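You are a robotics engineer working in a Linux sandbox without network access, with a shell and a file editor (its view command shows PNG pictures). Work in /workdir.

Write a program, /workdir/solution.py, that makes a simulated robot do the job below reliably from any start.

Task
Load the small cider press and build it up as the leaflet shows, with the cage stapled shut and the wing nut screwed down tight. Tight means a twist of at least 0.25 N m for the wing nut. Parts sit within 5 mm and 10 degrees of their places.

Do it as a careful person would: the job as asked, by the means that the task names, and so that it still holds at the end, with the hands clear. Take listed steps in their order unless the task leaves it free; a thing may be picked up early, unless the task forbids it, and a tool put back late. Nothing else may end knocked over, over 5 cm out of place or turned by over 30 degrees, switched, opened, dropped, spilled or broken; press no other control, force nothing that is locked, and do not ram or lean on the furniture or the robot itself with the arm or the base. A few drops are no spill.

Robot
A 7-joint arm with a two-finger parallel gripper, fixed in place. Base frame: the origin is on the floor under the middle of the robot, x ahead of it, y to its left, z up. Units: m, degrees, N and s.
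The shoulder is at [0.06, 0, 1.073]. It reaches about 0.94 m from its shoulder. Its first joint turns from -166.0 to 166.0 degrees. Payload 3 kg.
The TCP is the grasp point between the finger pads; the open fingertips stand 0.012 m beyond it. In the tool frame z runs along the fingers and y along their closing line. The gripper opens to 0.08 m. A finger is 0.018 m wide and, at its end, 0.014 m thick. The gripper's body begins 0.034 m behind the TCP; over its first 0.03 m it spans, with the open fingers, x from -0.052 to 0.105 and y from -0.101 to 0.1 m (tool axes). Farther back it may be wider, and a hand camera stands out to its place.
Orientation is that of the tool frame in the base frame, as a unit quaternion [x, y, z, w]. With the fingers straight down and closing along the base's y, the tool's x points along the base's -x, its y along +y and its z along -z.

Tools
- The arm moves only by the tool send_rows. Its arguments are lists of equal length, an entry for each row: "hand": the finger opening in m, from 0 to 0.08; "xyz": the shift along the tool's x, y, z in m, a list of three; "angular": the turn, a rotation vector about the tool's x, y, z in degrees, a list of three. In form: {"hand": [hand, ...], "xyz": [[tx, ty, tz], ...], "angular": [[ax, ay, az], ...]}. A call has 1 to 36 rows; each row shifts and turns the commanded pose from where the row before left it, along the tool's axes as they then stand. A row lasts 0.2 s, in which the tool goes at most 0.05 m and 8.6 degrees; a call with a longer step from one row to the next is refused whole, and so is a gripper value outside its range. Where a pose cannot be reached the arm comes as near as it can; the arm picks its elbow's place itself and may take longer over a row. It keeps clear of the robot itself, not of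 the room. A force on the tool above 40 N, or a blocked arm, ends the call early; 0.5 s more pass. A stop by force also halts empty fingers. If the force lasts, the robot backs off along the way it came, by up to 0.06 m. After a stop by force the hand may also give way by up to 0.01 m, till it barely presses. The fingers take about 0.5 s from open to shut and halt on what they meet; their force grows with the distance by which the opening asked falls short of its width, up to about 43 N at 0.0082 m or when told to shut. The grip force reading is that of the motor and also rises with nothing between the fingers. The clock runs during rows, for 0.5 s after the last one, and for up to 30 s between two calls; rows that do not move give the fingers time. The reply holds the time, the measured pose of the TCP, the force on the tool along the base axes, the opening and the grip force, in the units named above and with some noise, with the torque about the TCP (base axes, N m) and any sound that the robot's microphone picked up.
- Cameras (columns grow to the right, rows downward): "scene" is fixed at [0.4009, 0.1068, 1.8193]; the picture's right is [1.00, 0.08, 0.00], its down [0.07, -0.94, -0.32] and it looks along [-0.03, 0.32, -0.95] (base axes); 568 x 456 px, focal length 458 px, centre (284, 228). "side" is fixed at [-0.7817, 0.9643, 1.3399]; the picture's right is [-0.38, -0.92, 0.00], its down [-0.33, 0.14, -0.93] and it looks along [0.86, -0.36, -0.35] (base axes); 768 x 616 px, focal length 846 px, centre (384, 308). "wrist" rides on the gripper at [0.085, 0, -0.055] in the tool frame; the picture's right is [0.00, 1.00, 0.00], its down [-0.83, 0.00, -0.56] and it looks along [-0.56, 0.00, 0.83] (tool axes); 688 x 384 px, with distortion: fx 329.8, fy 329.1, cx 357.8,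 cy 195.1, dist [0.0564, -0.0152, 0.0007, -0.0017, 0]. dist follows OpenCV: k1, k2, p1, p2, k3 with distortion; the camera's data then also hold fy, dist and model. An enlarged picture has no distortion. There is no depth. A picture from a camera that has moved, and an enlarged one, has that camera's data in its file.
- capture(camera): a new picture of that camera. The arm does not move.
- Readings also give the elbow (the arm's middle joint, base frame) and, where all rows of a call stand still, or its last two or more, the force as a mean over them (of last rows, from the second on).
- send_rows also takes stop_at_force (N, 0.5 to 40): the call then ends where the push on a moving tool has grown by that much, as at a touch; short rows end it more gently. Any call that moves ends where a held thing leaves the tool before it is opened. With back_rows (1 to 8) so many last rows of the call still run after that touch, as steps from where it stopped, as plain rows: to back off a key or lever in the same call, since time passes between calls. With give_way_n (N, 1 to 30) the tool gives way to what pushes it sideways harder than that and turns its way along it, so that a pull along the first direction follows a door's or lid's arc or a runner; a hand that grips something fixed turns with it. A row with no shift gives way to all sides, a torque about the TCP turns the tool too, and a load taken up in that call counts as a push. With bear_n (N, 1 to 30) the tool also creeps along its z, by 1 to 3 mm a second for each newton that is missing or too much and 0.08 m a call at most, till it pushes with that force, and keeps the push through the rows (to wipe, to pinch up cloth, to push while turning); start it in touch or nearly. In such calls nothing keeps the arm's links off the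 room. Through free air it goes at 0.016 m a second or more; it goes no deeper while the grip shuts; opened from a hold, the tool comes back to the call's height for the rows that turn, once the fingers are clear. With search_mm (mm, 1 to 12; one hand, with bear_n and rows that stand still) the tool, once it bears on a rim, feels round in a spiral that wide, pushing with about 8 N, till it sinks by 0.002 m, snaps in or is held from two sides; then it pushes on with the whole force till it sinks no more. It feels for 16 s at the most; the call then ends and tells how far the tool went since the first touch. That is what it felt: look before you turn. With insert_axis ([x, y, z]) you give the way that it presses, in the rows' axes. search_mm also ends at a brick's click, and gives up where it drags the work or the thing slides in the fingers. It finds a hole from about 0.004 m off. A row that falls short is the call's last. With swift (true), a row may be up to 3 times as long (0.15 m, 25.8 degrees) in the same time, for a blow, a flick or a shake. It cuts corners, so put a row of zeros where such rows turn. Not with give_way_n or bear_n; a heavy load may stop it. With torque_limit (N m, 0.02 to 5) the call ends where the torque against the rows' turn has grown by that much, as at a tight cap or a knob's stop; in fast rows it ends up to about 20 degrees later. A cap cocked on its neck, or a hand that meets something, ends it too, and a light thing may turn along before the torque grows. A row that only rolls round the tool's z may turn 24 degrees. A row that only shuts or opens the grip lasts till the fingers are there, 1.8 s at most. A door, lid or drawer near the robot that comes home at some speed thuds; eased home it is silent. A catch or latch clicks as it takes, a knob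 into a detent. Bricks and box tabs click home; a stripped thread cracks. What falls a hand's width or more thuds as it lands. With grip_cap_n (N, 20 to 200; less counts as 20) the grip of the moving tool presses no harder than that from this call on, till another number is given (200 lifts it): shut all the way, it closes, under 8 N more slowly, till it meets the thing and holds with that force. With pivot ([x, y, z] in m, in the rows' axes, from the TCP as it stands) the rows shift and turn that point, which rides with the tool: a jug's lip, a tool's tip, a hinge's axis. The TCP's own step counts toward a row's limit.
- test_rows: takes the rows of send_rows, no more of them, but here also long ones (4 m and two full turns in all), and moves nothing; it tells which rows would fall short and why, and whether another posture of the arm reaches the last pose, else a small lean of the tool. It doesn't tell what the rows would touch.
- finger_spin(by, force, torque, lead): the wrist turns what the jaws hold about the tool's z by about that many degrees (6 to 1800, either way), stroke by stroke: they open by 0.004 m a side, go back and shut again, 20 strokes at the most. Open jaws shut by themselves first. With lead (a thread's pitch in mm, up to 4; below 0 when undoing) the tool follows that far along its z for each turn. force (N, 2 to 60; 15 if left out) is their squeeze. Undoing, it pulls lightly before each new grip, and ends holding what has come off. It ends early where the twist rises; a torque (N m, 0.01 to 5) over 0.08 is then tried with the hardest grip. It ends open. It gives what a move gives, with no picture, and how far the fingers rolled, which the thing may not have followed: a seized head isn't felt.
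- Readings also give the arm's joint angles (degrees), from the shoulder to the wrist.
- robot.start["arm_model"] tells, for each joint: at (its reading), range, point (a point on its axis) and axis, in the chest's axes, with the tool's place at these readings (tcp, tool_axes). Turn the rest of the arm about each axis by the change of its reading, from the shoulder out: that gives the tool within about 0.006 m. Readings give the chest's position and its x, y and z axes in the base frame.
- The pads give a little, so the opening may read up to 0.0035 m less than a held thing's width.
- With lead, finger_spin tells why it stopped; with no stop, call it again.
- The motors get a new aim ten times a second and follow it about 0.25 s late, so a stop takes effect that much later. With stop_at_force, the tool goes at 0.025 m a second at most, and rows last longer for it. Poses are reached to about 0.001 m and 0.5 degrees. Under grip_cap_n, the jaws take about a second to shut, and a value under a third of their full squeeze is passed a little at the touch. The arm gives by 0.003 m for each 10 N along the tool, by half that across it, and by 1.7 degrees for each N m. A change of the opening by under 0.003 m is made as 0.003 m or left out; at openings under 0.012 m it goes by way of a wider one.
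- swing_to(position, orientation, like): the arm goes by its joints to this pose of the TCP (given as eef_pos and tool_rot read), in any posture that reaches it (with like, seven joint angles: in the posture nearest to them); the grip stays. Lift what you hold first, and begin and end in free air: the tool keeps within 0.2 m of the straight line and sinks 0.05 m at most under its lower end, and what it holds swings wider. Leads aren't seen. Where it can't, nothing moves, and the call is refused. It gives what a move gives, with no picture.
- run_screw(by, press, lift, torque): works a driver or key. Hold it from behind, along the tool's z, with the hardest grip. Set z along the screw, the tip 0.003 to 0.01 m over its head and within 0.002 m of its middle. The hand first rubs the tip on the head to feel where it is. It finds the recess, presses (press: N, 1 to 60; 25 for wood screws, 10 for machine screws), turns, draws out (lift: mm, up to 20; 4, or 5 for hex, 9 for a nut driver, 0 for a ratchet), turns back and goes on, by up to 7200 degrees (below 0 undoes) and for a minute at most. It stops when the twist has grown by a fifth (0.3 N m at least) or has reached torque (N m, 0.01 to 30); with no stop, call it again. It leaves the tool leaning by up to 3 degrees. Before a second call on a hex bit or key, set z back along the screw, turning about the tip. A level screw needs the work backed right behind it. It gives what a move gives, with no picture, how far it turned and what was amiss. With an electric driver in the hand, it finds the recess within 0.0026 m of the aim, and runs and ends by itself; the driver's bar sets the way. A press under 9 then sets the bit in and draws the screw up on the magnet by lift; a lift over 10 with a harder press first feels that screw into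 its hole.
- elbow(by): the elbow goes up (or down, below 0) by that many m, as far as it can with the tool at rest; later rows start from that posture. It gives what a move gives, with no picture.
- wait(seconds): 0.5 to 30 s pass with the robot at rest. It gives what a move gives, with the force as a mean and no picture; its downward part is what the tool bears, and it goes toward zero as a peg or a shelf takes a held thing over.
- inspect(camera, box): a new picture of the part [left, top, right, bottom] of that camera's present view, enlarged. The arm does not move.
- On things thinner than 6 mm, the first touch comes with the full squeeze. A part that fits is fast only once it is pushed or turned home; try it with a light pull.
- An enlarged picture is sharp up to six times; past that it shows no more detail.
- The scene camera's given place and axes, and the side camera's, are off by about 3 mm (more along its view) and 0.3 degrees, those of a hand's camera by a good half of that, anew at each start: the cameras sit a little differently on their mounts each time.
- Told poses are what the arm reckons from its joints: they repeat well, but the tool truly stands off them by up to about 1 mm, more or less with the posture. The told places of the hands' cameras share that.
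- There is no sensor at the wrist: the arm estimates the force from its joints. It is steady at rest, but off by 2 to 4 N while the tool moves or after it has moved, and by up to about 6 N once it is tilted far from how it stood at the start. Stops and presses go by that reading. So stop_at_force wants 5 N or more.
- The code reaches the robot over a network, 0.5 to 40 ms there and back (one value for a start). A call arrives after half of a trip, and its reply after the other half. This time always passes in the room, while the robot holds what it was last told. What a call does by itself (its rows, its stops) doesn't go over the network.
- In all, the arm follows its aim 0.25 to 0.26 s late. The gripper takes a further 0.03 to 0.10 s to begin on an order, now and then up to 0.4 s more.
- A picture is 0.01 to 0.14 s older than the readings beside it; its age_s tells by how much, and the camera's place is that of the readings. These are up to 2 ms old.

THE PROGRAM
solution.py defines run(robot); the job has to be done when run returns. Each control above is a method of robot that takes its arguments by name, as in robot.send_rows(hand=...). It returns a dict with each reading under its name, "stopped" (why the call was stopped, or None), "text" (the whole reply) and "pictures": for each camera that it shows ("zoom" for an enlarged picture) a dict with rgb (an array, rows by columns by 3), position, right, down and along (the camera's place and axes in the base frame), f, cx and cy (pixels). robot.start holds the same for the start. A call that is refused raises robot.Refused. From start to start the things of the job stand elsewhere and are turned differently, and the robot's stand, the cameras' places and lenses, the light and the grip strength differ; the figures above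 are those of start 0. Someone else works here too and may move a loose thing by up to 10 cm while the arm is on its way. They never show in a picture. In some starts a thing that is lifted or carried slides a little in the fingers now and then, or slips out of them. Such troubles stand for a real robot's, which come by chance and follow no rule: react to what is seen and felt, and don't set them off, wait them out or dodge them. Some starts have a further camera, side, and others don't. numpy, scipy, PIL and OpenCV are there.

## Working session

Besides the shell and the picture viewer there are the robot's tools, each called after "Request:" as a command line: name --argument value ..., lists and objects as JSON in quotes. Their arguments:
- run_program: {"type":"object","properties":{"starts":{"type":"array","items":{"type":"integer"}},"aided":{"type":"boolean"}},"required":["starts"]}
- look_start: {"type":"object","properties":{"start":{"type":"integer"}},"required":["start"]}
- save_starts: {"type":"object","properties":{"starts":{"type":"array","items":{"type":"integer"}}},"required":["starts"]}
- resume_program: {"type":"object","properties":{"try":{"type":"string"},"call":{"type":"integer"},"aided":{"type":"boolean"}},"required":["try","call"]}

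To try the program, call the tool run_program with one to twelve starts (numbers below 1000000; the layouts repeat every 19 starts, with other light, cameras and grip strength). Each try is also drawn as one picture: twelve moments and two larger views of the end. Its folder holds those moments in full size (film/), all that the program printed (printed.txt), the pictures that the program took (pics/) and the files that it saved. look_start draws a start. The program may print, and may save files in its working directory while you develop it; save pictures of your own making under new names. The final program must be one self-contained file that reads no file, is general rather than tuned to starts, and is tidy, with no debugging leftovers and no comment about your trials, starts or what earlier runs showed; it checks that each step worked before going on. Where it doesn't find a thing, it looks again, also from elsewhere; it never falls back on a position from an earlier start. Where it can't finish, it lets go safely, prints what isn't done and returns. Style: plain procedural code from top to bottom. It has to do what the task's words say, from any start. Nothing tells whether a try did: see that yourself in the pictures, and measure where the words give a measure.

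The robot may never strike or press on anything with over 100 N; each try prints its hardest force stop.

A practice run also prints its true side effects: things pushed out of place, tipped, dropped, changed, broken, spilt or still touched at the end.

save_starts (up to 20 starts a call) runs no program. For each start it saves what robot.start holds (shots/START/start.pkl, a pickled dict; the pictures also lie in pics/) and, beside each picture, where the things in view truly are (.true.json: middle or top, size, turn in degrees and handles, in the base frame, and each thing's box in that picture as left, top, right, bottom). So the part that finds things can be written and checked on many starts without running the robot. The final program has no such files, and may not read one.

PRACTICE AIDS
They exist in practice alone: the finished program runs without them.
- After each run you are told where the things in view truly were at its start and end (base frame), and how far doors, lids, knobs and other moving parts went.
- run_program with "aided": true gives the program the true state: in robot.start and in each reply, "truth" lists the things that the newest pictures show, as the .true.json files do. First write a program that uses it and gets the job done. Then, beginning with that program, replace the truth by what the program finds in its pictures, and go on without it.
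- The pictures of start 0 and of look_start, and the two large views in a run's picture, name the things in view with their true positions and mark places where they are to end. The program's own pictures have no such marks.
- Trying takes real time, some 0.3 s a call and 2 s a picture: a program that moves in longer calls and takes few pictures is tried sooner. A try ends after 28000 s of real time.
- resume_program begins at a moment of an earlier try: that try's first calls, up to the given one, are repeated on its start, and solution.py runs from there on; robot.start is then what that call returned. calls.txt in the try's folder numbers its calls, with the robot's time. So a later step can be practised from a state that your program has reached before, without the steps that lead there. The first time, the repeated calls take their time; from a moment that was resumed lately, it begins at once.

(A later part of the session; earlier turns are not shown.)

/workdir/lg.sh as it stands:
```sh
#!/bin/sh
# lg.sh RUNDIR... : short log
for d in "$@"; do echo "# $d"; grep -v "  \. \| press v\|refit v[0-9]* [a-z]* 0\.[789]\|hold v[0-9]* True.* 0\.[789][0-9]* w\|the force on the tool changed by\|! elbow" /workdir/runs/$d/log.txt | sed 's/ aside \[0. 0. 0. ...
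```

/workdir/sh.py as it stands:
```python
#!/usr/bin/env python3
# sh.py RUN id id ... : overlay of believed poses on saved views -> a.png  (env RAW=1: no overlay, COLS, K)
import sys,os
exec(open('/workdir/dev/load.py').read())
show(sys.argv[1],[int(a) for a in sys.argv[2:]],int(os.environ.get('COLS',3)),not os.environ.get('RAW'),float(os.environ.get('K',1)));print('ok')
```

```bash
cd /workdir && W=170 ./lg.sh 037_start32 | grep -v "nut gap\|found v[0-9]* \[\]" | grep -v "down -\?[01]\.\| True \["
```

```text
# 037_start32
20 survey ['pr', 'le', 'pl', 'bu', 'bu', 'ho', 'bo', 'bo', 'ca', 'ca', 'bl', 'bl', 'nu', 'st', 'st'] mount [ 1.  -0.7 -1.3] [-0. -0. -0.]
20 LAB topple bundle (0, -1, 0)
20 == pick bundle [0.237, 0.383, 0.771] at [ 0. 31. 52.] lean 0 cost 1.0
38 == look round ['bundle']
41 found v8 [('bundle', [0.529, 0.264, 0.763], 119, None)]
41 LAB lies bundle [ 0. -1.  0.] [0.529, 0.264, 0.763] truth ([0.529, 0.265, 0.763], [0.74, 0.786], 120.0)
41 == pick bundle [0.529, 0.264, 0.763] at [20. 42. 31.] lean 31 cost 2.4
52 == bench [0.57 0.3 ]
62 == look round ['bundle']
65 found v13 [('bundle', [0.593, 0.3, 0.763], -81, None)]
65 LAB lies bundle [ 0. -1. -0.] [0.593, 0.3, 0.763] truth ([0.593, 0.301, 0.763], [0.74, 0.786], 99.0)
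65 == pick bundle [0.593, 0.3, 0.763] at [20. 42. 31.] lean 38 cost 2.4
76 == bench [0.58 0.24]
88 == look round ['bundle']
91 found v18 [('bundle', [0.58, 0.22, 0.771], -155, None)]
91 LAB lies bundle [ 0.  0. -1.] [0.58, 0.22, 0.771] truth ([0.59, 0.215, 0.763], [0.74, 0.786], -154.0)
91 lab bundle (0, -1, 0) steps 2 fallen False
91 LAB topple plate (0, 0, 1)
91 LAB could not
91 LAB topple board (0, -0.92, 0.4)
91 == pick board [0.394, 0.281, 0.758] at [-19.  25.  32.] lean 52 cost 1.7
127 == look round ['board']
136 found v22 [('board', [0.475, 0.195, 0.758], 37, None)]
136 LAB lies board [ 0. -0. -1.] [0.475, 0.195, 0.758] truth ([0.475, 0.196, 0.758], [0.74, 0.777], 37.0)
136 lab board (0, -0.92, 0.4) steps 0 fallen False
136 LAB topple nut (0.3, 1, 0)
136 == pick nut [0.445, 0.129, 0.755] at [ 0.  0. 19.] lean 31 cost 3.4
161 == look round ['nut']
164 found v26 [('nut', [0.525, 0.071, 0.753], 169, None)]
164 LAB lies nut [-0.3   0.95 -0.01] [0.525, 0.071, 0.753] truth ([0.525, 0.072, 0.753], [0.731, 0.775], 171.0)
164 == pick nut [0.525, 0.071, 0.753] at [ 1. -7. 19.] lean -31 cost 1.7
177 == bench [0.66 0.11]
185 nut down 3.2
189 == look round ['nut']
192 found v31 [('nut', [0.666, 0.109, 0.755], 176, None)]
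192 LAB lies nut [ 0. -0. -1.] [0.666, 0.109, 0.755] truth ([0.666, 0.11, 0.755], [0.74, 0.77], 177.0)
192 lab nut (0.3, 1, 0) steps 1 fallen False
192 LAB topple bundle (0, 1, 0)
192 == pick bundle [0.187, 0.451, 0.771] at [ 0. 31. 52.] lean 17 cost 0.2
215 == look round ['bundle']
218 found v35 [('bundle', [0.511, 0.064, 0.763], -63, None)]
218 LAB lies bundle [ 0.  1. -0.] [0.511, 0.064, 0.763] truth ([0.511, 0.065, 0.763], [0.74, 0.786], 117.0)
218 == pick bundle [0.511, 0.064, 0.763] at [37. 18. 31.] lean 45 cost 2.4
221 refit v36 bundle 0 [0. 0. 0.] [ 0. -0.  0.]
222 LAB lies bundle [0. 1. 0.] [0.568, 0.09, 0.763] truth ([0.568, 0.091, 0.763], [0.74, 0.786], 117.0)
222 == pick bundle [0.568, 0.09, 0.763] at [-37.  18.  31.] lean 45 cost 2.4
227 refit v38 bundle 0.68 [ 0.1  0.  -0.3] [-0.  -0.3  0. ]
231 == bench [0.53 0.32]
235 bundle down -2.9
237   ! send_rows {'stop_at_force': 12} ['out of reach, approached as far as the arm can: row 14 (row 14: the arm is stretched; short by 0.003 m and 0.0 degrees)']
239 == look round ['bundle']
242 found v41 [('bundle', [0.51, 0.253, 0.771], 158, None)]
242 LAB lies bundle [ 0. -0. -1.] [0.51, 0.253, 0.771] truth ([0.517, 0.248, 0.764], [0.726, 0.803], 152.0)
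242 lab bundle (0, 1, 0) steps 2 fallen False
242 LAB topple block (1, 0, 0)
242 == pick block [0.039, 0.602, 0.75] at [ 0.  0. 20.] lean 45 cost 0.6
262 == look round ['block']
265 found v45 [('block', [0.168, 0.432, 0.75], 47, None)]
265 LAB lies block [ 0.  0. -1.] [0.168, 0.432, 0.75] truth ([0.168, 0.432, 0.75], [0.74, 0.76], -133.0)
265 lab block (1, 0, 0) steps 0 fallen False
265 LAB topple board (0, 0.73, 0.68)
265 == pick board [0.265, 0.563, 0.758] at [ 0. 25. 32.] lean 52 cost 1.5
284 == look round ['board']
287 found v49 [('board', [0.067, 0.589, 0.758], 162, None)]
287 LAB lies board [ 0.  0. -1.] [0.067, 0.589, 0.758] truth ([0.066, 0.589, 0.758], [0.74, 0.777], 162.0)
287 lab board (0, 0.73, 0.68) steps 0 fallen False
287 LAB topple cage (0, -1, 0)
287 == pick cage [0.591, 0.437, 0.786] at [52. 33. 86.] lean -45 cost 2.2
292 refit v50 cage 0.55 [-10.6 -23.7   0. ] [-0. -0.  3.]
293 LAB could not
293 The press is built up and the wing nut is tight.
295 end 461.2
```

View /workdir/runs/037_start32/film.png

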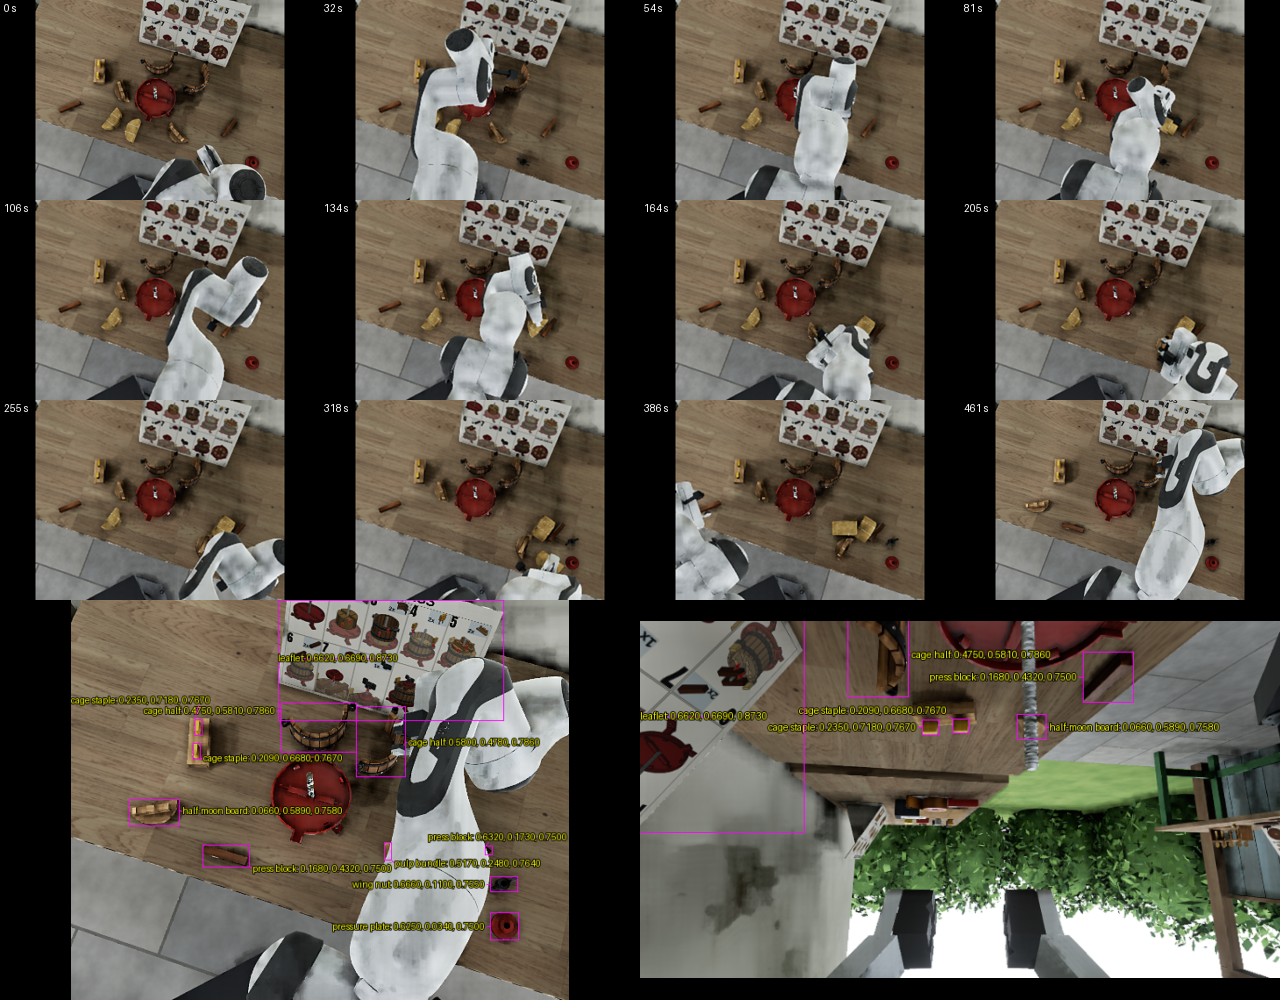

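```bash
cd /workdir && COLS=3 python3 sh.py 037_start32 11 12 13 16 17 18 39 40 41 && grep -n "" runs/037_start32/log.txt | sed -n '/^[0-9]*:\[5[2-9] /p;/^[0-9]*:\[6[0-2] /p;/^[0-9]*:\[7[6-9] /p;/^[0-9]*:\[8[0-8] /p;/^[0-9]*:\[23[0-9] /p' | cut -c1-190
```

```text
ok
44:[52 92s] hold v11 True [1.  0.4 1.2] [ 0.2 -1.5 -0.2] 0.89 w 0.062
45:[52 92s] == bench [0.57 0.3 ]
46:[53 97s]   . 12 rows err [-0.2  0.8  0.4] 0.2 z 93.1 F [-1.   2.3 -1.5] M [ 0.07  0.18 -0.39] w 0.062 q [  65   29  -27  128 -101   33   80]
47:[55 99s]   . elbow [  65   29  -27  128 -101   33   80] [  41   26   -3  129 -106   43   77] [-0.4 -0.2 -0. ] [-0.2  0.1 -0.2]
48:[56 100s] hold v12 True [ 0.2 -0.   0.2] [ 0.  -0.3  0.1] 0.87 w 0.062
49:[57 102s]   . 5 rows err [-0.1 -0.1 -0.4] 0.4 z 76.4 F [-0.2  1.1 -2. ] M [-0.08 -0.03 -0.33] w 0.062 q [  42   28   -3  128 -107   43   79]
50:[58 104s]   . 4 rows err [ 0.3 -0.1  1.7] 0.6 z 69.5 F [0.  1.2 3.6] M [-0.21 -0.04 -0.19] w 0.062 q [  42   29   -3  127 -108   44   79]
51:[58 104s] PRINT bundle down -1.3
52:[59 106s]   . 1 rows err [ 0.3 -0.1  1.7] 0.6 z 69.5 F [-0.01  1.6   0.46] M [ 0.06  0.03 -0.12] w 0.074 q [  42   29   -3  127 -107   44   79]
53:[60 108s]   . 15 rows err [ 0.2 -0.2 -0.6] 0.3 z 101.2 F [-1.2  0.9 -0.1] M [ 0.07 -0.15 -0.3 ] w 0.074 q [  44   21    0  134 -102   46   78]
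54:[61 109s]   . 5 rows err [ 0.1 -0.1 -0.5] 0.3 z 126.3 F [-1.6  1.2  0. ] M [-0.04 -0.08 -0.39] w 0.074 q [  44   18    0  136 -100   46   74]
55:[62 110s]   . 3 rows err [-0.1 -0.2 -1.4] 0.4 z 170.4 F [-1.1  0.8 -0.1] M [-0.05  0.04 -0.31] w 0.074 q [ 43  11   1 137 -96  45  68]
56:[62 110s] == look round ['bundle'] t 102.2
72:[76 131s] hold v16 True [-2.5  0.4  1.1] [ 0.5  3.6 -0.1] 0.84 w 0.062
73:[76 131s] == bench [0.58 0.24]
74:[77 137s]   . 19 rows err [ 0.5 -0.3 -0.2] 0.0 z 91.5 F [-1.1  1.5 -3.5] M [-0.03 -0.23  0.17] w 0.062 q [ 55  48 -19  91 -25  83  68]
75:[79 140s]   . elbow [ 55  48 -19  91 -25  83  68] [ 40  46  -1  90 -36  88  75] [-0.5 -0.1 -0.3] [ 0.  0. -0.]
76:[80 141s] hold v17 True [ 0.2 -0.   0.3] [-0.3 -0.2 -0.3] 0.86 w 0.062
77:[81 143s]   . 5 rows err [ 0.2 -0.6  0.3] 0.3 z 76.2 F [-1.3  0.3 -3. ] M [ 0.11 -0.08  0.12] w 0.062 q [ 40  48  -1  89 -36  87  76]
78:[82 144s]   . 2 rows err [-0.4  0.8 -0.6] 0.4 z 75.3 F [-2.1  0.7 -4.3] M [-0.01 -0.38  0.23] w 0.062 q [ 40  48  -1  89 -36  88  76]
79:[83 146s]   . 2 rows err [0.7 0.1 0.3] 0.3 z 76.2 F [-2.1  0.6 -4.1] M [-0.03 -0.27  0.15] w 0.062 q [ 40  48  -1  89 -36  88  76]
80:[84 148s]   ! send_rows {'stop_at_force': 8} ['stopped in row 4: the force on the tool changed by as much as was asked']
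81:[84 148s]   . 4 rows err [1.1 0.2 3.7] 0.7 z 70.6 F [-2.6  0.7 -0.7] M [ 0.07 -0.24  0.16] w 0.062 q [ 40  49  -1  88 -36  88  75]
82:[84 148s] PRINT bundle down 0.7
83:[85 149s]   . 1 rows err [-0.7 -0.1 -0.1] 0.5 z 70.5 F [-1.94  0.25 -0.95] M [-0.07 -0.08 -0.06] w 0.074 q [ 40  49  -1  89 -36  87  76]
84:[86 153s]   . 15 rows err [-1.7 -0.3 -0.2] 0.7 z 104.4 F [-1.1  0.  -2. ] M [ 0.11 -0.21  0.05] w 0.074 q [ 43  51   0  79 -34  95  74]
85:[87 154s]   . 5 rows err [-1.2 -0.4  0.2] 0.6 z 129.8 F [-1.7  0.8 -1. ] M [ 0.13 -0.25  0.1 ] w 0.074 q [ 43  48  -1  80 -34  97  73]
86:[88 155s]   . 3 rows err [-2.4 -0.5  0.6] 0.7 z 175.2 F [-2.3  0.1 -2.2] M [-0.08 -0.32  0.17] w 0.074 q [ 44  44  -1  80 -34 100  71]
87:[88 155s] == look round ['bundle'] t 141.4
225:[230 395s]   . 7 rows err [ 0.6  0.1 -0.2] 0.2 z 68.8 F [ 0.4  1.9 -1.1] M [-0.46 -0.33 -0.13] w 0.062 q [ -9  35   4 112  38  66  32]
226:[231 396s] hold v39 True [0.9 0.  1. ] [-0.2 -2.  -0.1] 0.85 w 0.062
227:[231 396s] == bench [0.53 0.32]
228:[232 401s]   . 15 rows err [ 0.7  0.5 -0.4] 0.2 z 88.7 F [-1.8  1.5 -2.8] M [ 0.2  -0.44  0.35] w 0.062 q [ 34  60   2  63 -14 110  82]
229:[233 402s] hold v40 True [-0.   0.6 -0. ] [ 1.  -0.1  0.1] 0.86 w 0.062
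230:[234 404s]   . 5 rows err [ 0.5 -0.2 -0.2] 0.2 z 73.4 F [-1.5  0.5 -2.7] M [ 0.13 -0.56  0.28] w 0.062 q [ 34  60   2  64 -14 107  82]
231:[235 405s]   . 4 rows err [ 0.6 -0.3  0.1] 0.4 z 64.7 F [-2.7  1.2  0.3] M [ 0.02 -0.59  0.42] w 0.062 q [ 34  62   2  64 -14 107  82]
232:[235 405s] PRINT bundle down -2.9
233:[236 406s]   . 1 rows err [ 0.6 -0.4 -0.9] 0.2 z 63.7 F [-1.52  1.99  0.02] M [ 0.02 -0.34  0.36] w 0.074 q [ 34  62   2  64 -14 107  82]
234:[237 409s]   ! send_rows {'stop_at_force': 12} ['out of reach, approached as far as the arm can: row 14 (row 14: the arm is stretched; short by 0.003 m and 0.0 degrees)']
235:[237 409s]   . 15 rows err [-3.5 -4.7 -3.5] 0.4 z 96.8 F [ 0.5  1.  -0.5] M [ 0.07 -0.31  0.08] w 0.074 q [ 38  77  -6  31  -9 124  77]
236:[238 410s]   . 5 rows err [-3.5 -5.  -3.5] 0.3 z 121.8 F [-1.2  0.9 -2.4] M [-0.01 -0.2   0.1 ] w 0.074 q [ 39  73  -6  34 -10 124  77]
237:[239 410s]   . 3 rows err [-3.2 -5.  -3.8] 0.3 z 166.5 F [-0.9  1.2 -2.5] M [ 0.01 -0.26  0.09] w 0.074 q [ 39  69  -6  34 -10 128  76]
238:[239 410s] == look round ['bundle'] t 368.4
```

```bash
cd /workdir && cat src/e_find.py
```

```text
# ---------------------------------------------------------------- finding things

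# Log red/green, log green/blue and log green of each thing against the bench's wood: the mean and the spread.
COLOURS = {
    'press': ((0.75, -0.1, -0.8), (0.25, 0.12, 0.5)), 'plate': ((0.73, -0.12, -0.75), (0.22, 0.1, 0.4)),
    'leaflet': ((-0.19, -0.22, 0.5), (0.07, 0.08, 0.5)), 'nut': ((-0.2, -0.25, -1.1), (0.11, 0.13, 0.5)),
    'bundle': ((-0.02, 0.25, 0.42), (0.06, 0.07, 0.35)), 'cage': ((0.12, 0.13, -0.2), (0.08, 0.13, 0.5)),
    'block': ((0.21, 0.07, -0.38), (0.075, 0.1, 0.4)), 'board': ((0.065, 0.14, 0.1), (0.06, 0.06, 0.45)),
    'holder': ((0.02, 0.12, 0.37), (0.055, 0.06, 0.3)), 'staple': ((0.05, 0.63, 0.15), (0.11, 0.2, 0.6)),
    'bench': ((0, 0.02, 0), (0.08, 0.08, 0.6)), 'iron': ((-0.2, -0.25, -1.15), (0.15, 0.18, 0.6)),
}
# How a part that has fallen over may lie: the direction of its frame that then points down.
DOWNS = dict(bundle=[(0, -1, 0), (0, 1, 0)], cage=[(0, 1, 0), (0, -1, 0)], staple=[(1, 0, 0), (0, 1, 0)],
             board=[(0, 0, 1), (0, 0.73, 0.68), (0, -0.92, 0.4)], block=[(1, 0, 0), (0, 1, 0)], plate=[(0, 0, 1), (1, 0, 0)],
             nut=[(0.3, 1, 0), (0, 1, 0), (-0.3, 1, 0), (0, 0.67, 0.74)])
FARTHEST = 1.02  # nothing farther from the robot's middle could be reached
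SYMMETRY = dict(plate=10, nut=180, block=180, holder=180, staple=180)


def likeness(view, kind):
    """From 0 to 1, how much each pixel has the colour of a kind of thing."""
    if 'tones' not in view:
        tones = view['log'] @ np.float32([[1, 0, 0], [-1, 1, 1], [0, -1, 0]])
        some = tones[::4, ::4].reshape(-1, 3)
        wood = some[(some[:, 0] > 0) & (some[:, 0] < 0.4) & (some[:, 1] > 0.12) & (some[:, 1] < 0.45)]
        view['tones'] = tones - np.median(wood if len(wood) > 50 else some, axis=0)
    mean, spread = np.float32(COLOURS[kind])
    return np.exp(-0.5 * (((view['tones'] - mean) / spread) ** 2).sum(2))


def bench_mask(view):
    """The hull of the largest wooden face in a picture."""
    wood = cv2.morphologyEx((likeness(view, 'bench') > 0.3).astype(np.uint8), cv2.MORPH_OPEN, np.ones((7, 7)))
    outlines = cv2.findContours(wood, cv2.RETR_EXTERNAL, cv2.CHAIN_APPROX_SIMPLE)[0]
    if view['camera'] == 'wrist' or not outlines:
        return np.ones_like(wood)
    return cv2.dilate(cv2.fillConvexPoly(wood * 0, cv2.convexHull(max(outlines, key=cv2.contourArea)), 1), np.ones((15, 15)))


def silhouette(view, bodies):
    """The pixels that some bodies cover, as far as they lie ahead of the camera."""
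    mask = np.zeros(view['rgb'].shape[:2], np.uint8)
    for points in (apply(pose, solid) for shape, pose in bodies for solid in shape['solids']):
        depths = (points - view['pose'][:3, 3]) @ view['pose'][:3, 2] - 0.02
        ahead, behind = np.flatnonzero(depths > 0)[:, None], depths <= 0
        cuts = points[ahead] + (points[behind] - points[ahead]) * (depths[ahead] / (depths[ahead] - depths[behind]))[..., None]
        if len(ahead):
            pixels = project(view, np.vstack([points[~behind], *cuts]))
            cv2.fillConvexPoly(mask, cv2.convexHull(np.clip(pixels, -30000, 30000).astype(np.int32)), 1)
    return mask > 0


def sample(image, pixels):
    return cv2.remap(image, (pixels - 0.5).astype(np.float32), None, cv2.INTER_LINEAR)


def edge_field(view):
    """The direction of the edges as a doubled angle, near 1 in length where they are strong."""
    if 'field' not in view:
        slope = (cv2.Sobel(view['log'], -1, 1, 0) + 1j * cv2.Sobel(view['log'], -1, 0, 1)) / 8
        field = (slope ** 2).sum(2) / ((np.abs(slope) ** 2).sum(2) + 0.045 ** 2)
        blur = 1.3 * max(1, pixels_per_mm(view, on_level(view, view['centre'], BENCH + 0.03)[0]))
        view['field'] = cv2.GaussianBlur(np.dstack([field.real, field.imag]).astype(np.float32), (0, 0), blur)
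    return view['field']


def grid(reach, step):
    line = np.arange(-reach, reach + step / 2, step)
    return np.stack([*np.meshgrid(line, line), np.zeros((len(line), len(line)))], axis=2)


def shifts_within(reach, step):
    return grid(reach, step).reshape(-1, 3)


def colour_spots(view, kind, centre, reach, others, count, height=None):
    """The places on the bench, about a centre, that have most of a thing's colour."""
    shape, step = SHAPES[kind], 4 * MM
    points = grid(reach, step) + [*centre[:2], BENCH + (0.7 * shape['high'][2] if height is None else height)]
    free, pixels = bench_mask(view) * ~silhouette(view, [*others, *view['hand']]), project(view, points)
    colour, edges = (cv2.GaussianBlur(sample(image * free, pixels), (0, 0), 0.25 * shape['radius'] / step)
                     for image in (likeness(view, kind), np.linalg.norm(edge_field(view), axis=2) ** 2))
    amount = colour * np.sqrt(edges) * (np.linalg.norm(points[..., :2], axis=2) < FARTHEST)
    spots = []
    while len(spots) < count and amount.max() > 0.01:
        spots.append(points.reshape(-1, 3)[amount.argmax()])
        amount[np.linalg.norm(points - spots[-1], axis=2) < 0.7 * shape['radius']] = 0
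    return spots


def match_edges(view, shape, poses, shifts, others=(), count=1):
    """Of all the poses with all the shifts, the few that lay most of a shape's edges on the picture's."""
    found, covered = [], silhouette(view, [*others, *view['hand']]).astype(np.float32)
    for pose in poses:
        points, _, normals, outline = seen_edges(view, shape, pose, most=220)
        if len(points) > 10:
            pixels = project(view, shifts[:, None] + points)
            doubled = np.c_[normals[:, 0] ** 2 - normals[:, 1] ** 2, 2 * normals.prod(1)] * (0.5 + outline[:, None])
            field = sample(edge_field(view), pixels) * (1 - sample(covered, pixels))[..., None]
            marks = np.einsum('spk,pk->s', field, doubled) / (0.5 + outline).sum()
            found.append((marks.max(), shift(*shifts[marks.argmax()]) @ pose))
    return [pose for _, pose in sorted(found, key=lambda f: -f[0])[:count]]


def evidence(view, kind, pose, others=()):
    """From 0 to 1, how well a picture bears out a thing at a pose, by its outlines and its colour."""
    shape = SHAPES[kind]
    pixels, eye = np.argwhere(silhouette(view, [(shape, pose)]).T) + 0.5, view['pose'][:3, 3]
    pixels = pixels[::1 + len(pixels) // 400]
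    distance = np.linalg.norm(apply(pose, shape['middle']) - eye) - 0.4 * shape['radius']
    points = eye + distance * unit(on_level(view, pixels, BENCH) - eye)
    seen = ~np.any([hidden(points, eye, *other) for other in [*others, *view['hand']]] + [np.zeros(len(points))], axis=0)
    if seen.sum() < max(30, 0.3 * len(seen)):
        return 0.0
    colour = sample(likeness(view, kind), pixels[None, seen]).mean() / (0.3 if kind == 'holder' else 0.4)
    mark = edge_support(view, shape, pose, others) * min(1, colour)
    if kind == 'cage':
        eyes = apply(pose, np.vstack([level(circle(5.4, x, EYE_Y, 12), EYE_TOP) for x in (-EYE_X, EYE_X)]) * MM)
        mark *= 0.6 + sample(likeness(view, 'iron'), project(view, eyes)[None]).mean()
    return mark


def search(view, kind, centre, reach, others, downs):
    """Where a thing of a kind most likely lies on the bench about a centre, in one of some attitudes: (evidence, pose)."""
    shape = SHAPES[kind]
    shifts = shifts_within(0.45 * shape['radius'] + 0.006, 2.5 * MM)
    best = 0.0, None
    for spot in colour_spots(view, kind, centre, reach, others, 5):
        for down in downs:
            upright = down[2] < -0.9
            turns = np.arange(0, SYMMETRY.get(kind, 360) if upright or kind == 'block' else 360, np.clip(0.4 / shape['radius'], 6, 10))
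            poses = [shift(*spot[:2], BENCH) @ turn(z=angle) @ resting(kind, down) for angle in turns]
            poses = [fit(view, shape, pose, others) for pose in match_edges(view, shape, poses, shifts, others, 3)]
            if kind == 'cage' and upright and poses:
                poses += [fit(view, shape, poses[0] @ turn(z=angle), others) for angle in SLAT_ANGLES[[2, 3, 5, 6]]]
            found = [(evidence(view, kind, pose, others) * (1 if upright else 0.95), pose)
                     for pose in poses if clearance([(shape, pose)], others, 0) > -0.006]
            best = max([best, *found], key=lambda f: f[0])
        if best[0] > 0.6:
            break
    return best


def find_parts(view, kinds, centre, reach, others, least, fallen_too):
    """Find things of these kinds. The surest are taken first, so that they don't distract from the rest."""
    found, missing = [], list(kinds)
    for needed in np.arange(0.5, least - 0.01, -0.1):
        for kind in list(missing):
            downs = [UPRIGHT] * (kind != 'staple') + DOWNS.get(kind, []) * fallen_too
            mark, pose = search(view, kind, centre, reach, others + [body(thing) for thing in found], downs)
            if mark > needed:
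                found.append(dict(kind=kind, pose=pose))
                missing.remove(kind)
    return found


def find_press(view, chain, centre, reach):
    """The press by its red tray, with its spout on the robot's side; None if the picture doesn't show it."""
    shape = SHAPES['press']
    for spot in colour_spots(view, 'press', centre, reach, [], 1, FLOOR * MM):
        poses = [shift(*spot[:2], BENCH) @ turn(z=angle) for angle in bearing(chain, spot)[0] - 90 + np.arange(-88, 89, 4)]
        pose = match_edges(view, shape, poses, shifts_within(0.02, 2.5 * MM))[0]
        pose = fit(view, shape, pose)
        if evidence(view, 'press', pose) > 0.2:
            return pose
    return None


def find_leaflet(view, press):
    """The leaflet that stands behind the press: (evidence, pose)."""
    shape, paper = SHAPES['leaflet'], cv2.GaussianBlur(likeness(view, 'leaflet'), (0, 0), 2)
    along, up = np.linspace(-0.2, 0.2, 30), np.linspace(0.05, 0.6, 8)
    inside = np.vstack([level(np.c_[along, 0 * along + 0.006], 0.012), *[np.outer(up, [0, 0.135, 0.27]) + [x, 0, 0] for x in (-0.203, 0.203)]])
    outside = np.vstack([level(np.c_[along, 0 * along - 0.008], 0), *[np.outer(up, [0, 0.135, 0.27]) + [x, 0, 0] for x in (-0.219, 0.219)]])
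    shifts = grid(0.3, 5 * MM)[40:100].reshape(-1, 3) @ press[:3, :3].T
    found = []
    for angle in range(-30, 31, 2):
        pose = press @ shift(y=0.2) @ turn(z=angle)
        marks = sum(sign * sample(paper, project(view, shifts[:, None] + apply(pose, points))).mean(1)
                    for sign, points in ((1, inside), (-1, outside)))
        found.append((marks.max(), shift(*shifts[marks.argmax()]) @ pose))
    mark, pose = max(found, key=lambda f: f[0])
    return mark, fit(view, shape, pose, spreads=(4, 3, 2))
```

View /workdir/a.png

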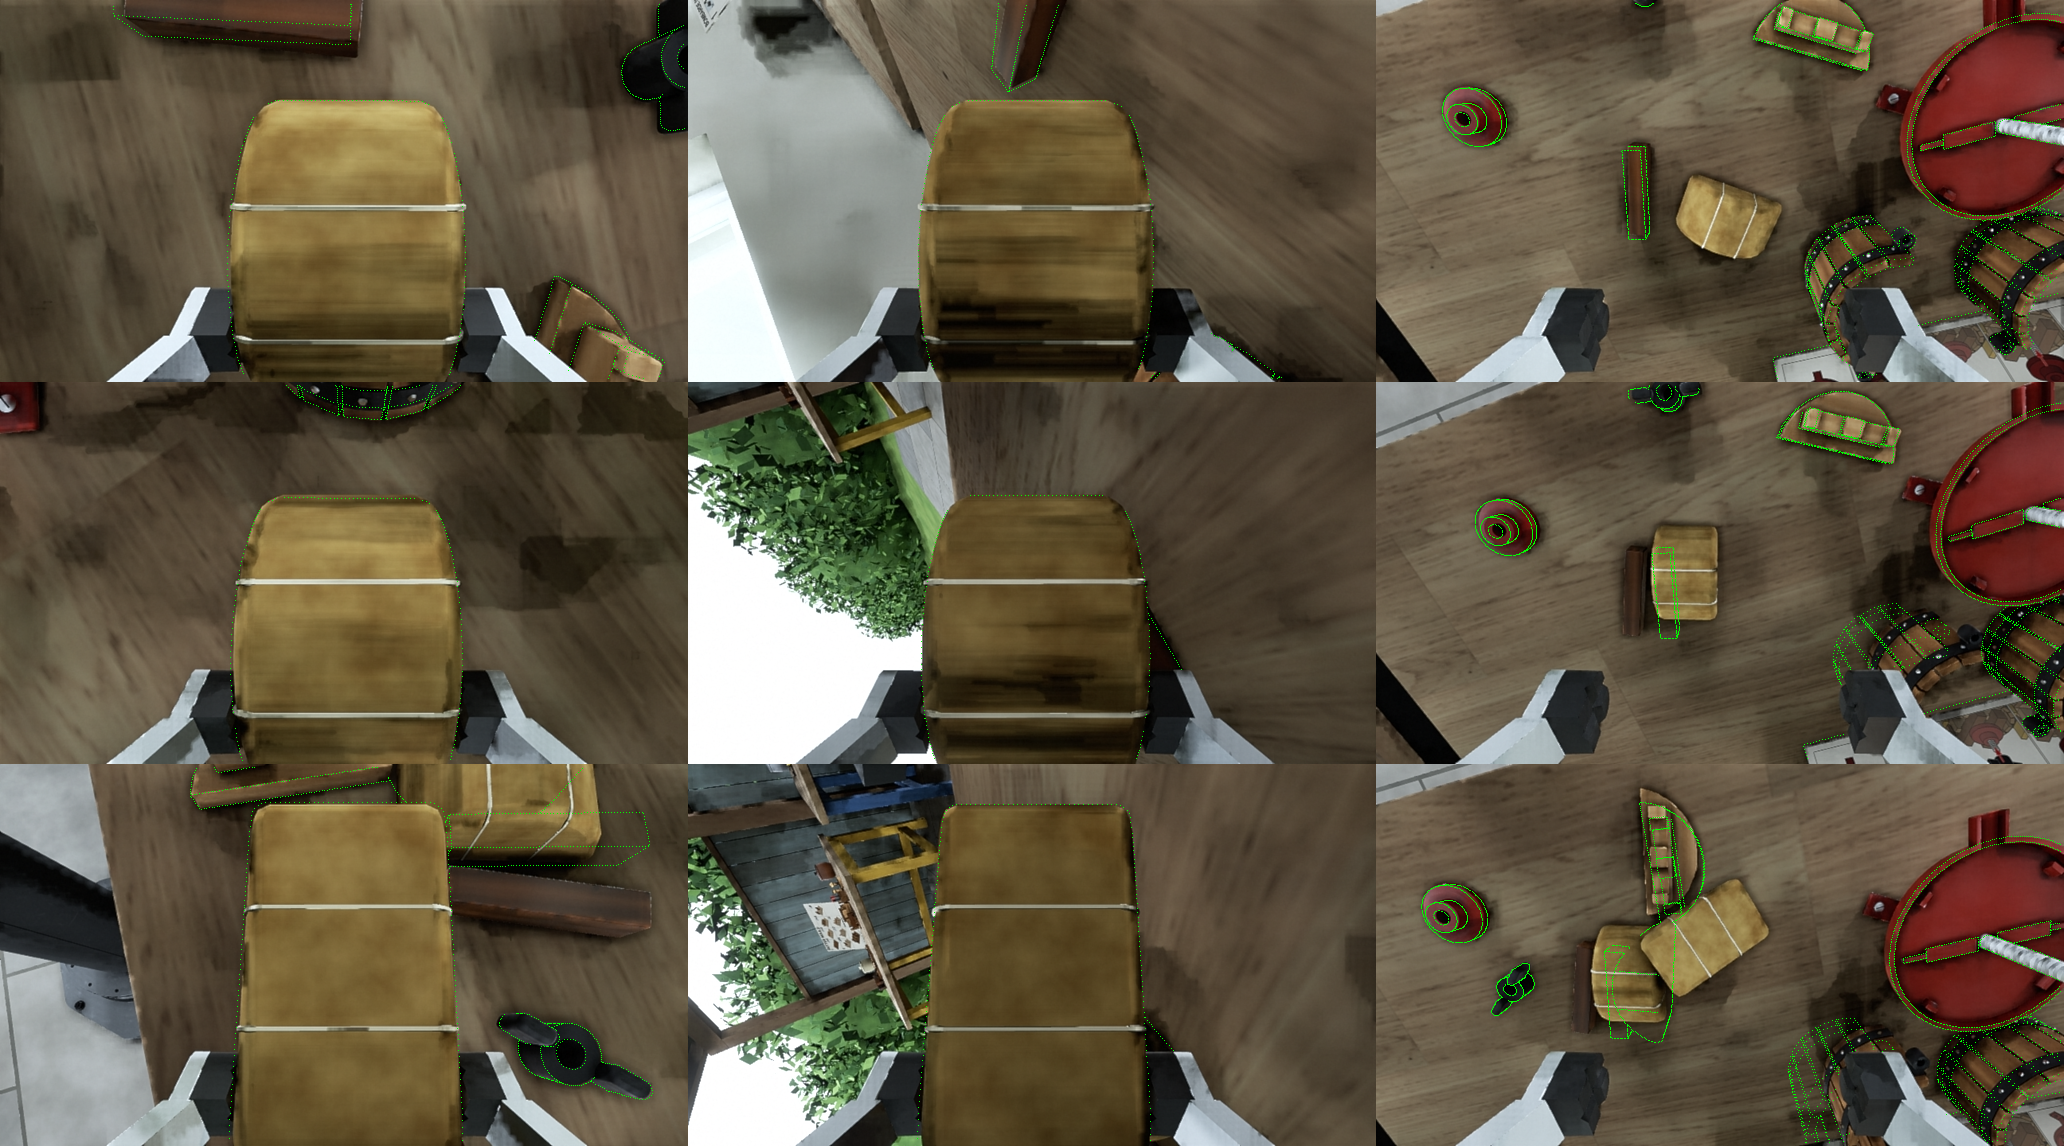

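```bash
cd /workdir && sed -n '57,74p' runs/037_start32/log.txt | cut -c1-170; cat dev/t29.py; cat dev/t30.py; sed -n '/^def resting/,/^def /p;/^def fallen/,/^def /p;/^def down_of/,/^def /p;/^def fingers/,/^def /p;/^def gripper/,/^def /p;/^HAND/,/^$/p' src/b_shapes.py; COLS=2 python3 sh.py 037_start32 14 15
```

```text
[63 110s]   . 2 rows err [-0.3 -0.1 -0.7] 0.4 z 181.1 F [-0.6  0.8 -1.1] M [-0.17 -0.02 -0.22] w 0.074 q [ 43   9   1 138 -94  45  66]
[64 112s]   . 9 rows err [0.3 0.5 0.1] 0.2 z 263.6 F [ 1.6  0.9 -0.9] M [0.01 0.19 0.04] w 0.074 q [ 28  11   1 112   0  72   0]
[65 114s] found v13 [('bundle', [0.593, 0.3, 0.763], -81, None)]
[65 114s] LAB lies bundle [ 0. -1. -0.] [0.593, 0.3, 0.763] truth ([0.593, 0.301, 0.763], [0.74, 0.786], 99.0)
[65 116s] == pick bundle [0.593, 0.3, 0.763] at [20. 42. 31.] lean 38 skew (0, 0) cost 2.4 aside [0. 0. 0.] t 105.5
[66 120s]   . 15 rows err [-0.4  0.1 -0.7] 0.4 z 103.3 F [-0.4  2.1  3.3] M [-0.45 -0.35 -0.09] w 0.074 q [ 22  29  -1 116  61  44  54]
[67 120s]   . 1 rows err [-0.4  0.2 -0.6] 0.2 z 103.4 F [-0.02  2.21  3.33] M [-0.46 -0.31 -0.05] w 0.074 q [ 22  29  -1 116  61  44  54]
[68 121s] refit v14 bundle 0.88 [-0.1 -0.   0. ] [-0.   0.3 -0. ]
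[69 123s]   . 10 rows err [ 0.4  0.3 -1.2] 0.3 z 60.8 F [1.7 1.6 2.2] M [-0.53 -0.06  0.11] w 0.074 q [ 21  35   0 114  64  42  50]
[70 124s] refit v15 bundle 0.77 [-0.2 -0.   0.2] [-0.  -0.1 -0. ]
[71 125s]   . 6 rows err [-0.2  0.4 -0.8] 0.2 z 33.2 F [1.  0.7 1.2] M [-0.37 -0.08  0.08] w 0.074 q [ 21  39   1 112  65  40  47]
[72 125s]   . 2 rows err [-0.5  0.4 -0.2] 0.3 z 33.8 F [0.2 1.5 0.7] M [-0.4  -0.37 -0.02] w 0.074 q [ 20  38   1 112  66  40  46]
[73 126s]   . 2 rows err [ 0.7 -0.2  0.1] 0.3 z 34.1 F [-0.1  1.7  1.1] M [-0.49 -0.37 -0.06] w 0.074 q [ 20  39   1 112  66  41  46]
[74 128s]   . 1 rows err [ 0.3 -0.1  0.2] 0.5 z 34.2 F [-0.29  1.53  2.31] M [-0.41 -0.28 -0.02] w 0.062 q [ 21  39   1 112  65  41  47]
[75 130s]   . 7 rows err [ 0.3 -0.2 -0.6] 0.5 z 66.4 F [ 0.3  0.8 -0.7] M [-0.24 -0.1  -0.34] w 0.062 q [ 21  34   0 114  63  42  50]
[76 131s] hold v16 True [-2.5  0.4  1.1] [ 0.5  3.6 -0.1] 0.84 w 0.062
[76 131s] == bench [0.58 0.24]
[77 137s]   . 19 rows err [ 0.5 -0.3 -0.2] 0.0 z 91.5 F [-1.1  1.5 -3.5] M [-0.03 -0.23  0.17] w 0.062 q [ 55  48 -19  91 -25  83  68]
exec(open('/workdir/dev/t21.py').read().split("if __name__")[0])
w=wload('035_start32',20);rng=np.random.default_rng(0)
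for kind in sys.argv[1:]:
  for d in DOWNS[kind]:
    t=loose(w,[kind])[0];old=t['pose'];t['pose']=shift(*middle_of(t)[:2],BENCH)@turn(z=rng.uniform(0,360))@resting(kind,d)
    t0=time.time();p=best_pick(w,t,1.5);t1=time.time();s=p and spot_on_bench(w,t,p['grasp'])
    print(kind,d,p and (round(p['cost'],1),round(p['grasp']['later'],1)),s is not None and s[:3,3],'%.1f %.1f'%(t1-t0,time.time()-t1));t['pose']=old
exec(open('/workdir/dev/t21.py').read().split("if __name__")[0])
w=wload('036_start32',20);_L=print
src=open('/workdir/dev/x_drop.py').read().replace("        if not pick_up(w, pick): return None","        print('ok',c,g['lean'],rel[2,3],180-tilt_of(rel@g['pose']),best[0]);return").replace("    for c, thing, g, rel in sorted","    print(len(good),len(options),[(round(o[0],1),round(180-tilt_of(o[3]@o[2]['pose']))) for o in sorted(options,key=lambda o:o[0])[:40:8]])\n    for c, thing, g, rel in sorted")
exec(src)
for k,a in [('bundle',(0,-1,0)),('plate',(0,0,1)),('board',(0,-.92,.4)),('nut',(.3,1,0)),('bundle',(0,1,0)),('board',(0,.73,.68)),('board',(0,0,1)),('nut',(0,.67,.74))]:
    print(k,a);_topple(w,k,a)
HAND = make_shape([
    np.vstack([box(-15.5, 15.5, -92, 92, -35, -34), box(-18, 18, -101, 101, -102, -42), prism(circle(32, corners=12), -110, -92)]),
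    box(-52, -29, -16, 16, -81, -44),
    np.array([[x, y, z] for x, z in ((95, -48), (109, -67), (89, -84), (74, -65)) for y in (-14, 14)], float),
    np.array([[x, y, z] for x, z in ((30, -92), (32, -101), (82, -79), (78, -69)) for y in (-6, 6)], float),
    prism(circle(45, corners=12), -220, -110), prism(spun(rectangle(0, 94, -30, 30), -45), -148, -110)], step=3)
FINGER = make_shape([
    np.vstack([box(-9, 9, 0, 14.5, -5.5, 9.7), box(-6.7, 6.7, 0, 14.5, 0, 12)]),
    np.vstack([box(-9, 9, 7, 14.5, -6, -5.5), box(-10.3, 10.3, 10, 25.5, -34, -22)])])

def fingers(tool, opening):
    return [(FINGER, tool @ turn(z=angle) @ shift(y=opening / 2)) for angle in (0, 180)]


def gripper(tool, opening):
def gripper(tool, opening):
    return [(HAND, tool)] + fingers(tool, opening)


def body(thing):
def resting(kind, down):
    """The pose of a part that lies on the level 0, with its middle over the origin and a direction of its frame pointing down."""
    down, shape = unit(np.add(down, [1e-6, 0, 0])), SHAPES[kind]
    pose = turn(*unit(np.cross(down, [0, 0, -1])) * np.degrees(np.arccos(-down[2])))
    return shift(*-apply(pose, shape['middle'])[:2], -apply(pose, shape['corners'])[:, 2].min()) @ pose


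def down_of(thing):
def down_of(thing):
    return -thing['pose'][2, :3]


def fallen(thing):
def fallen(thing):
    return bool(tilt_of(thing['pose']) > 20)


def gap_to_points(shape, points, most):
ok
```

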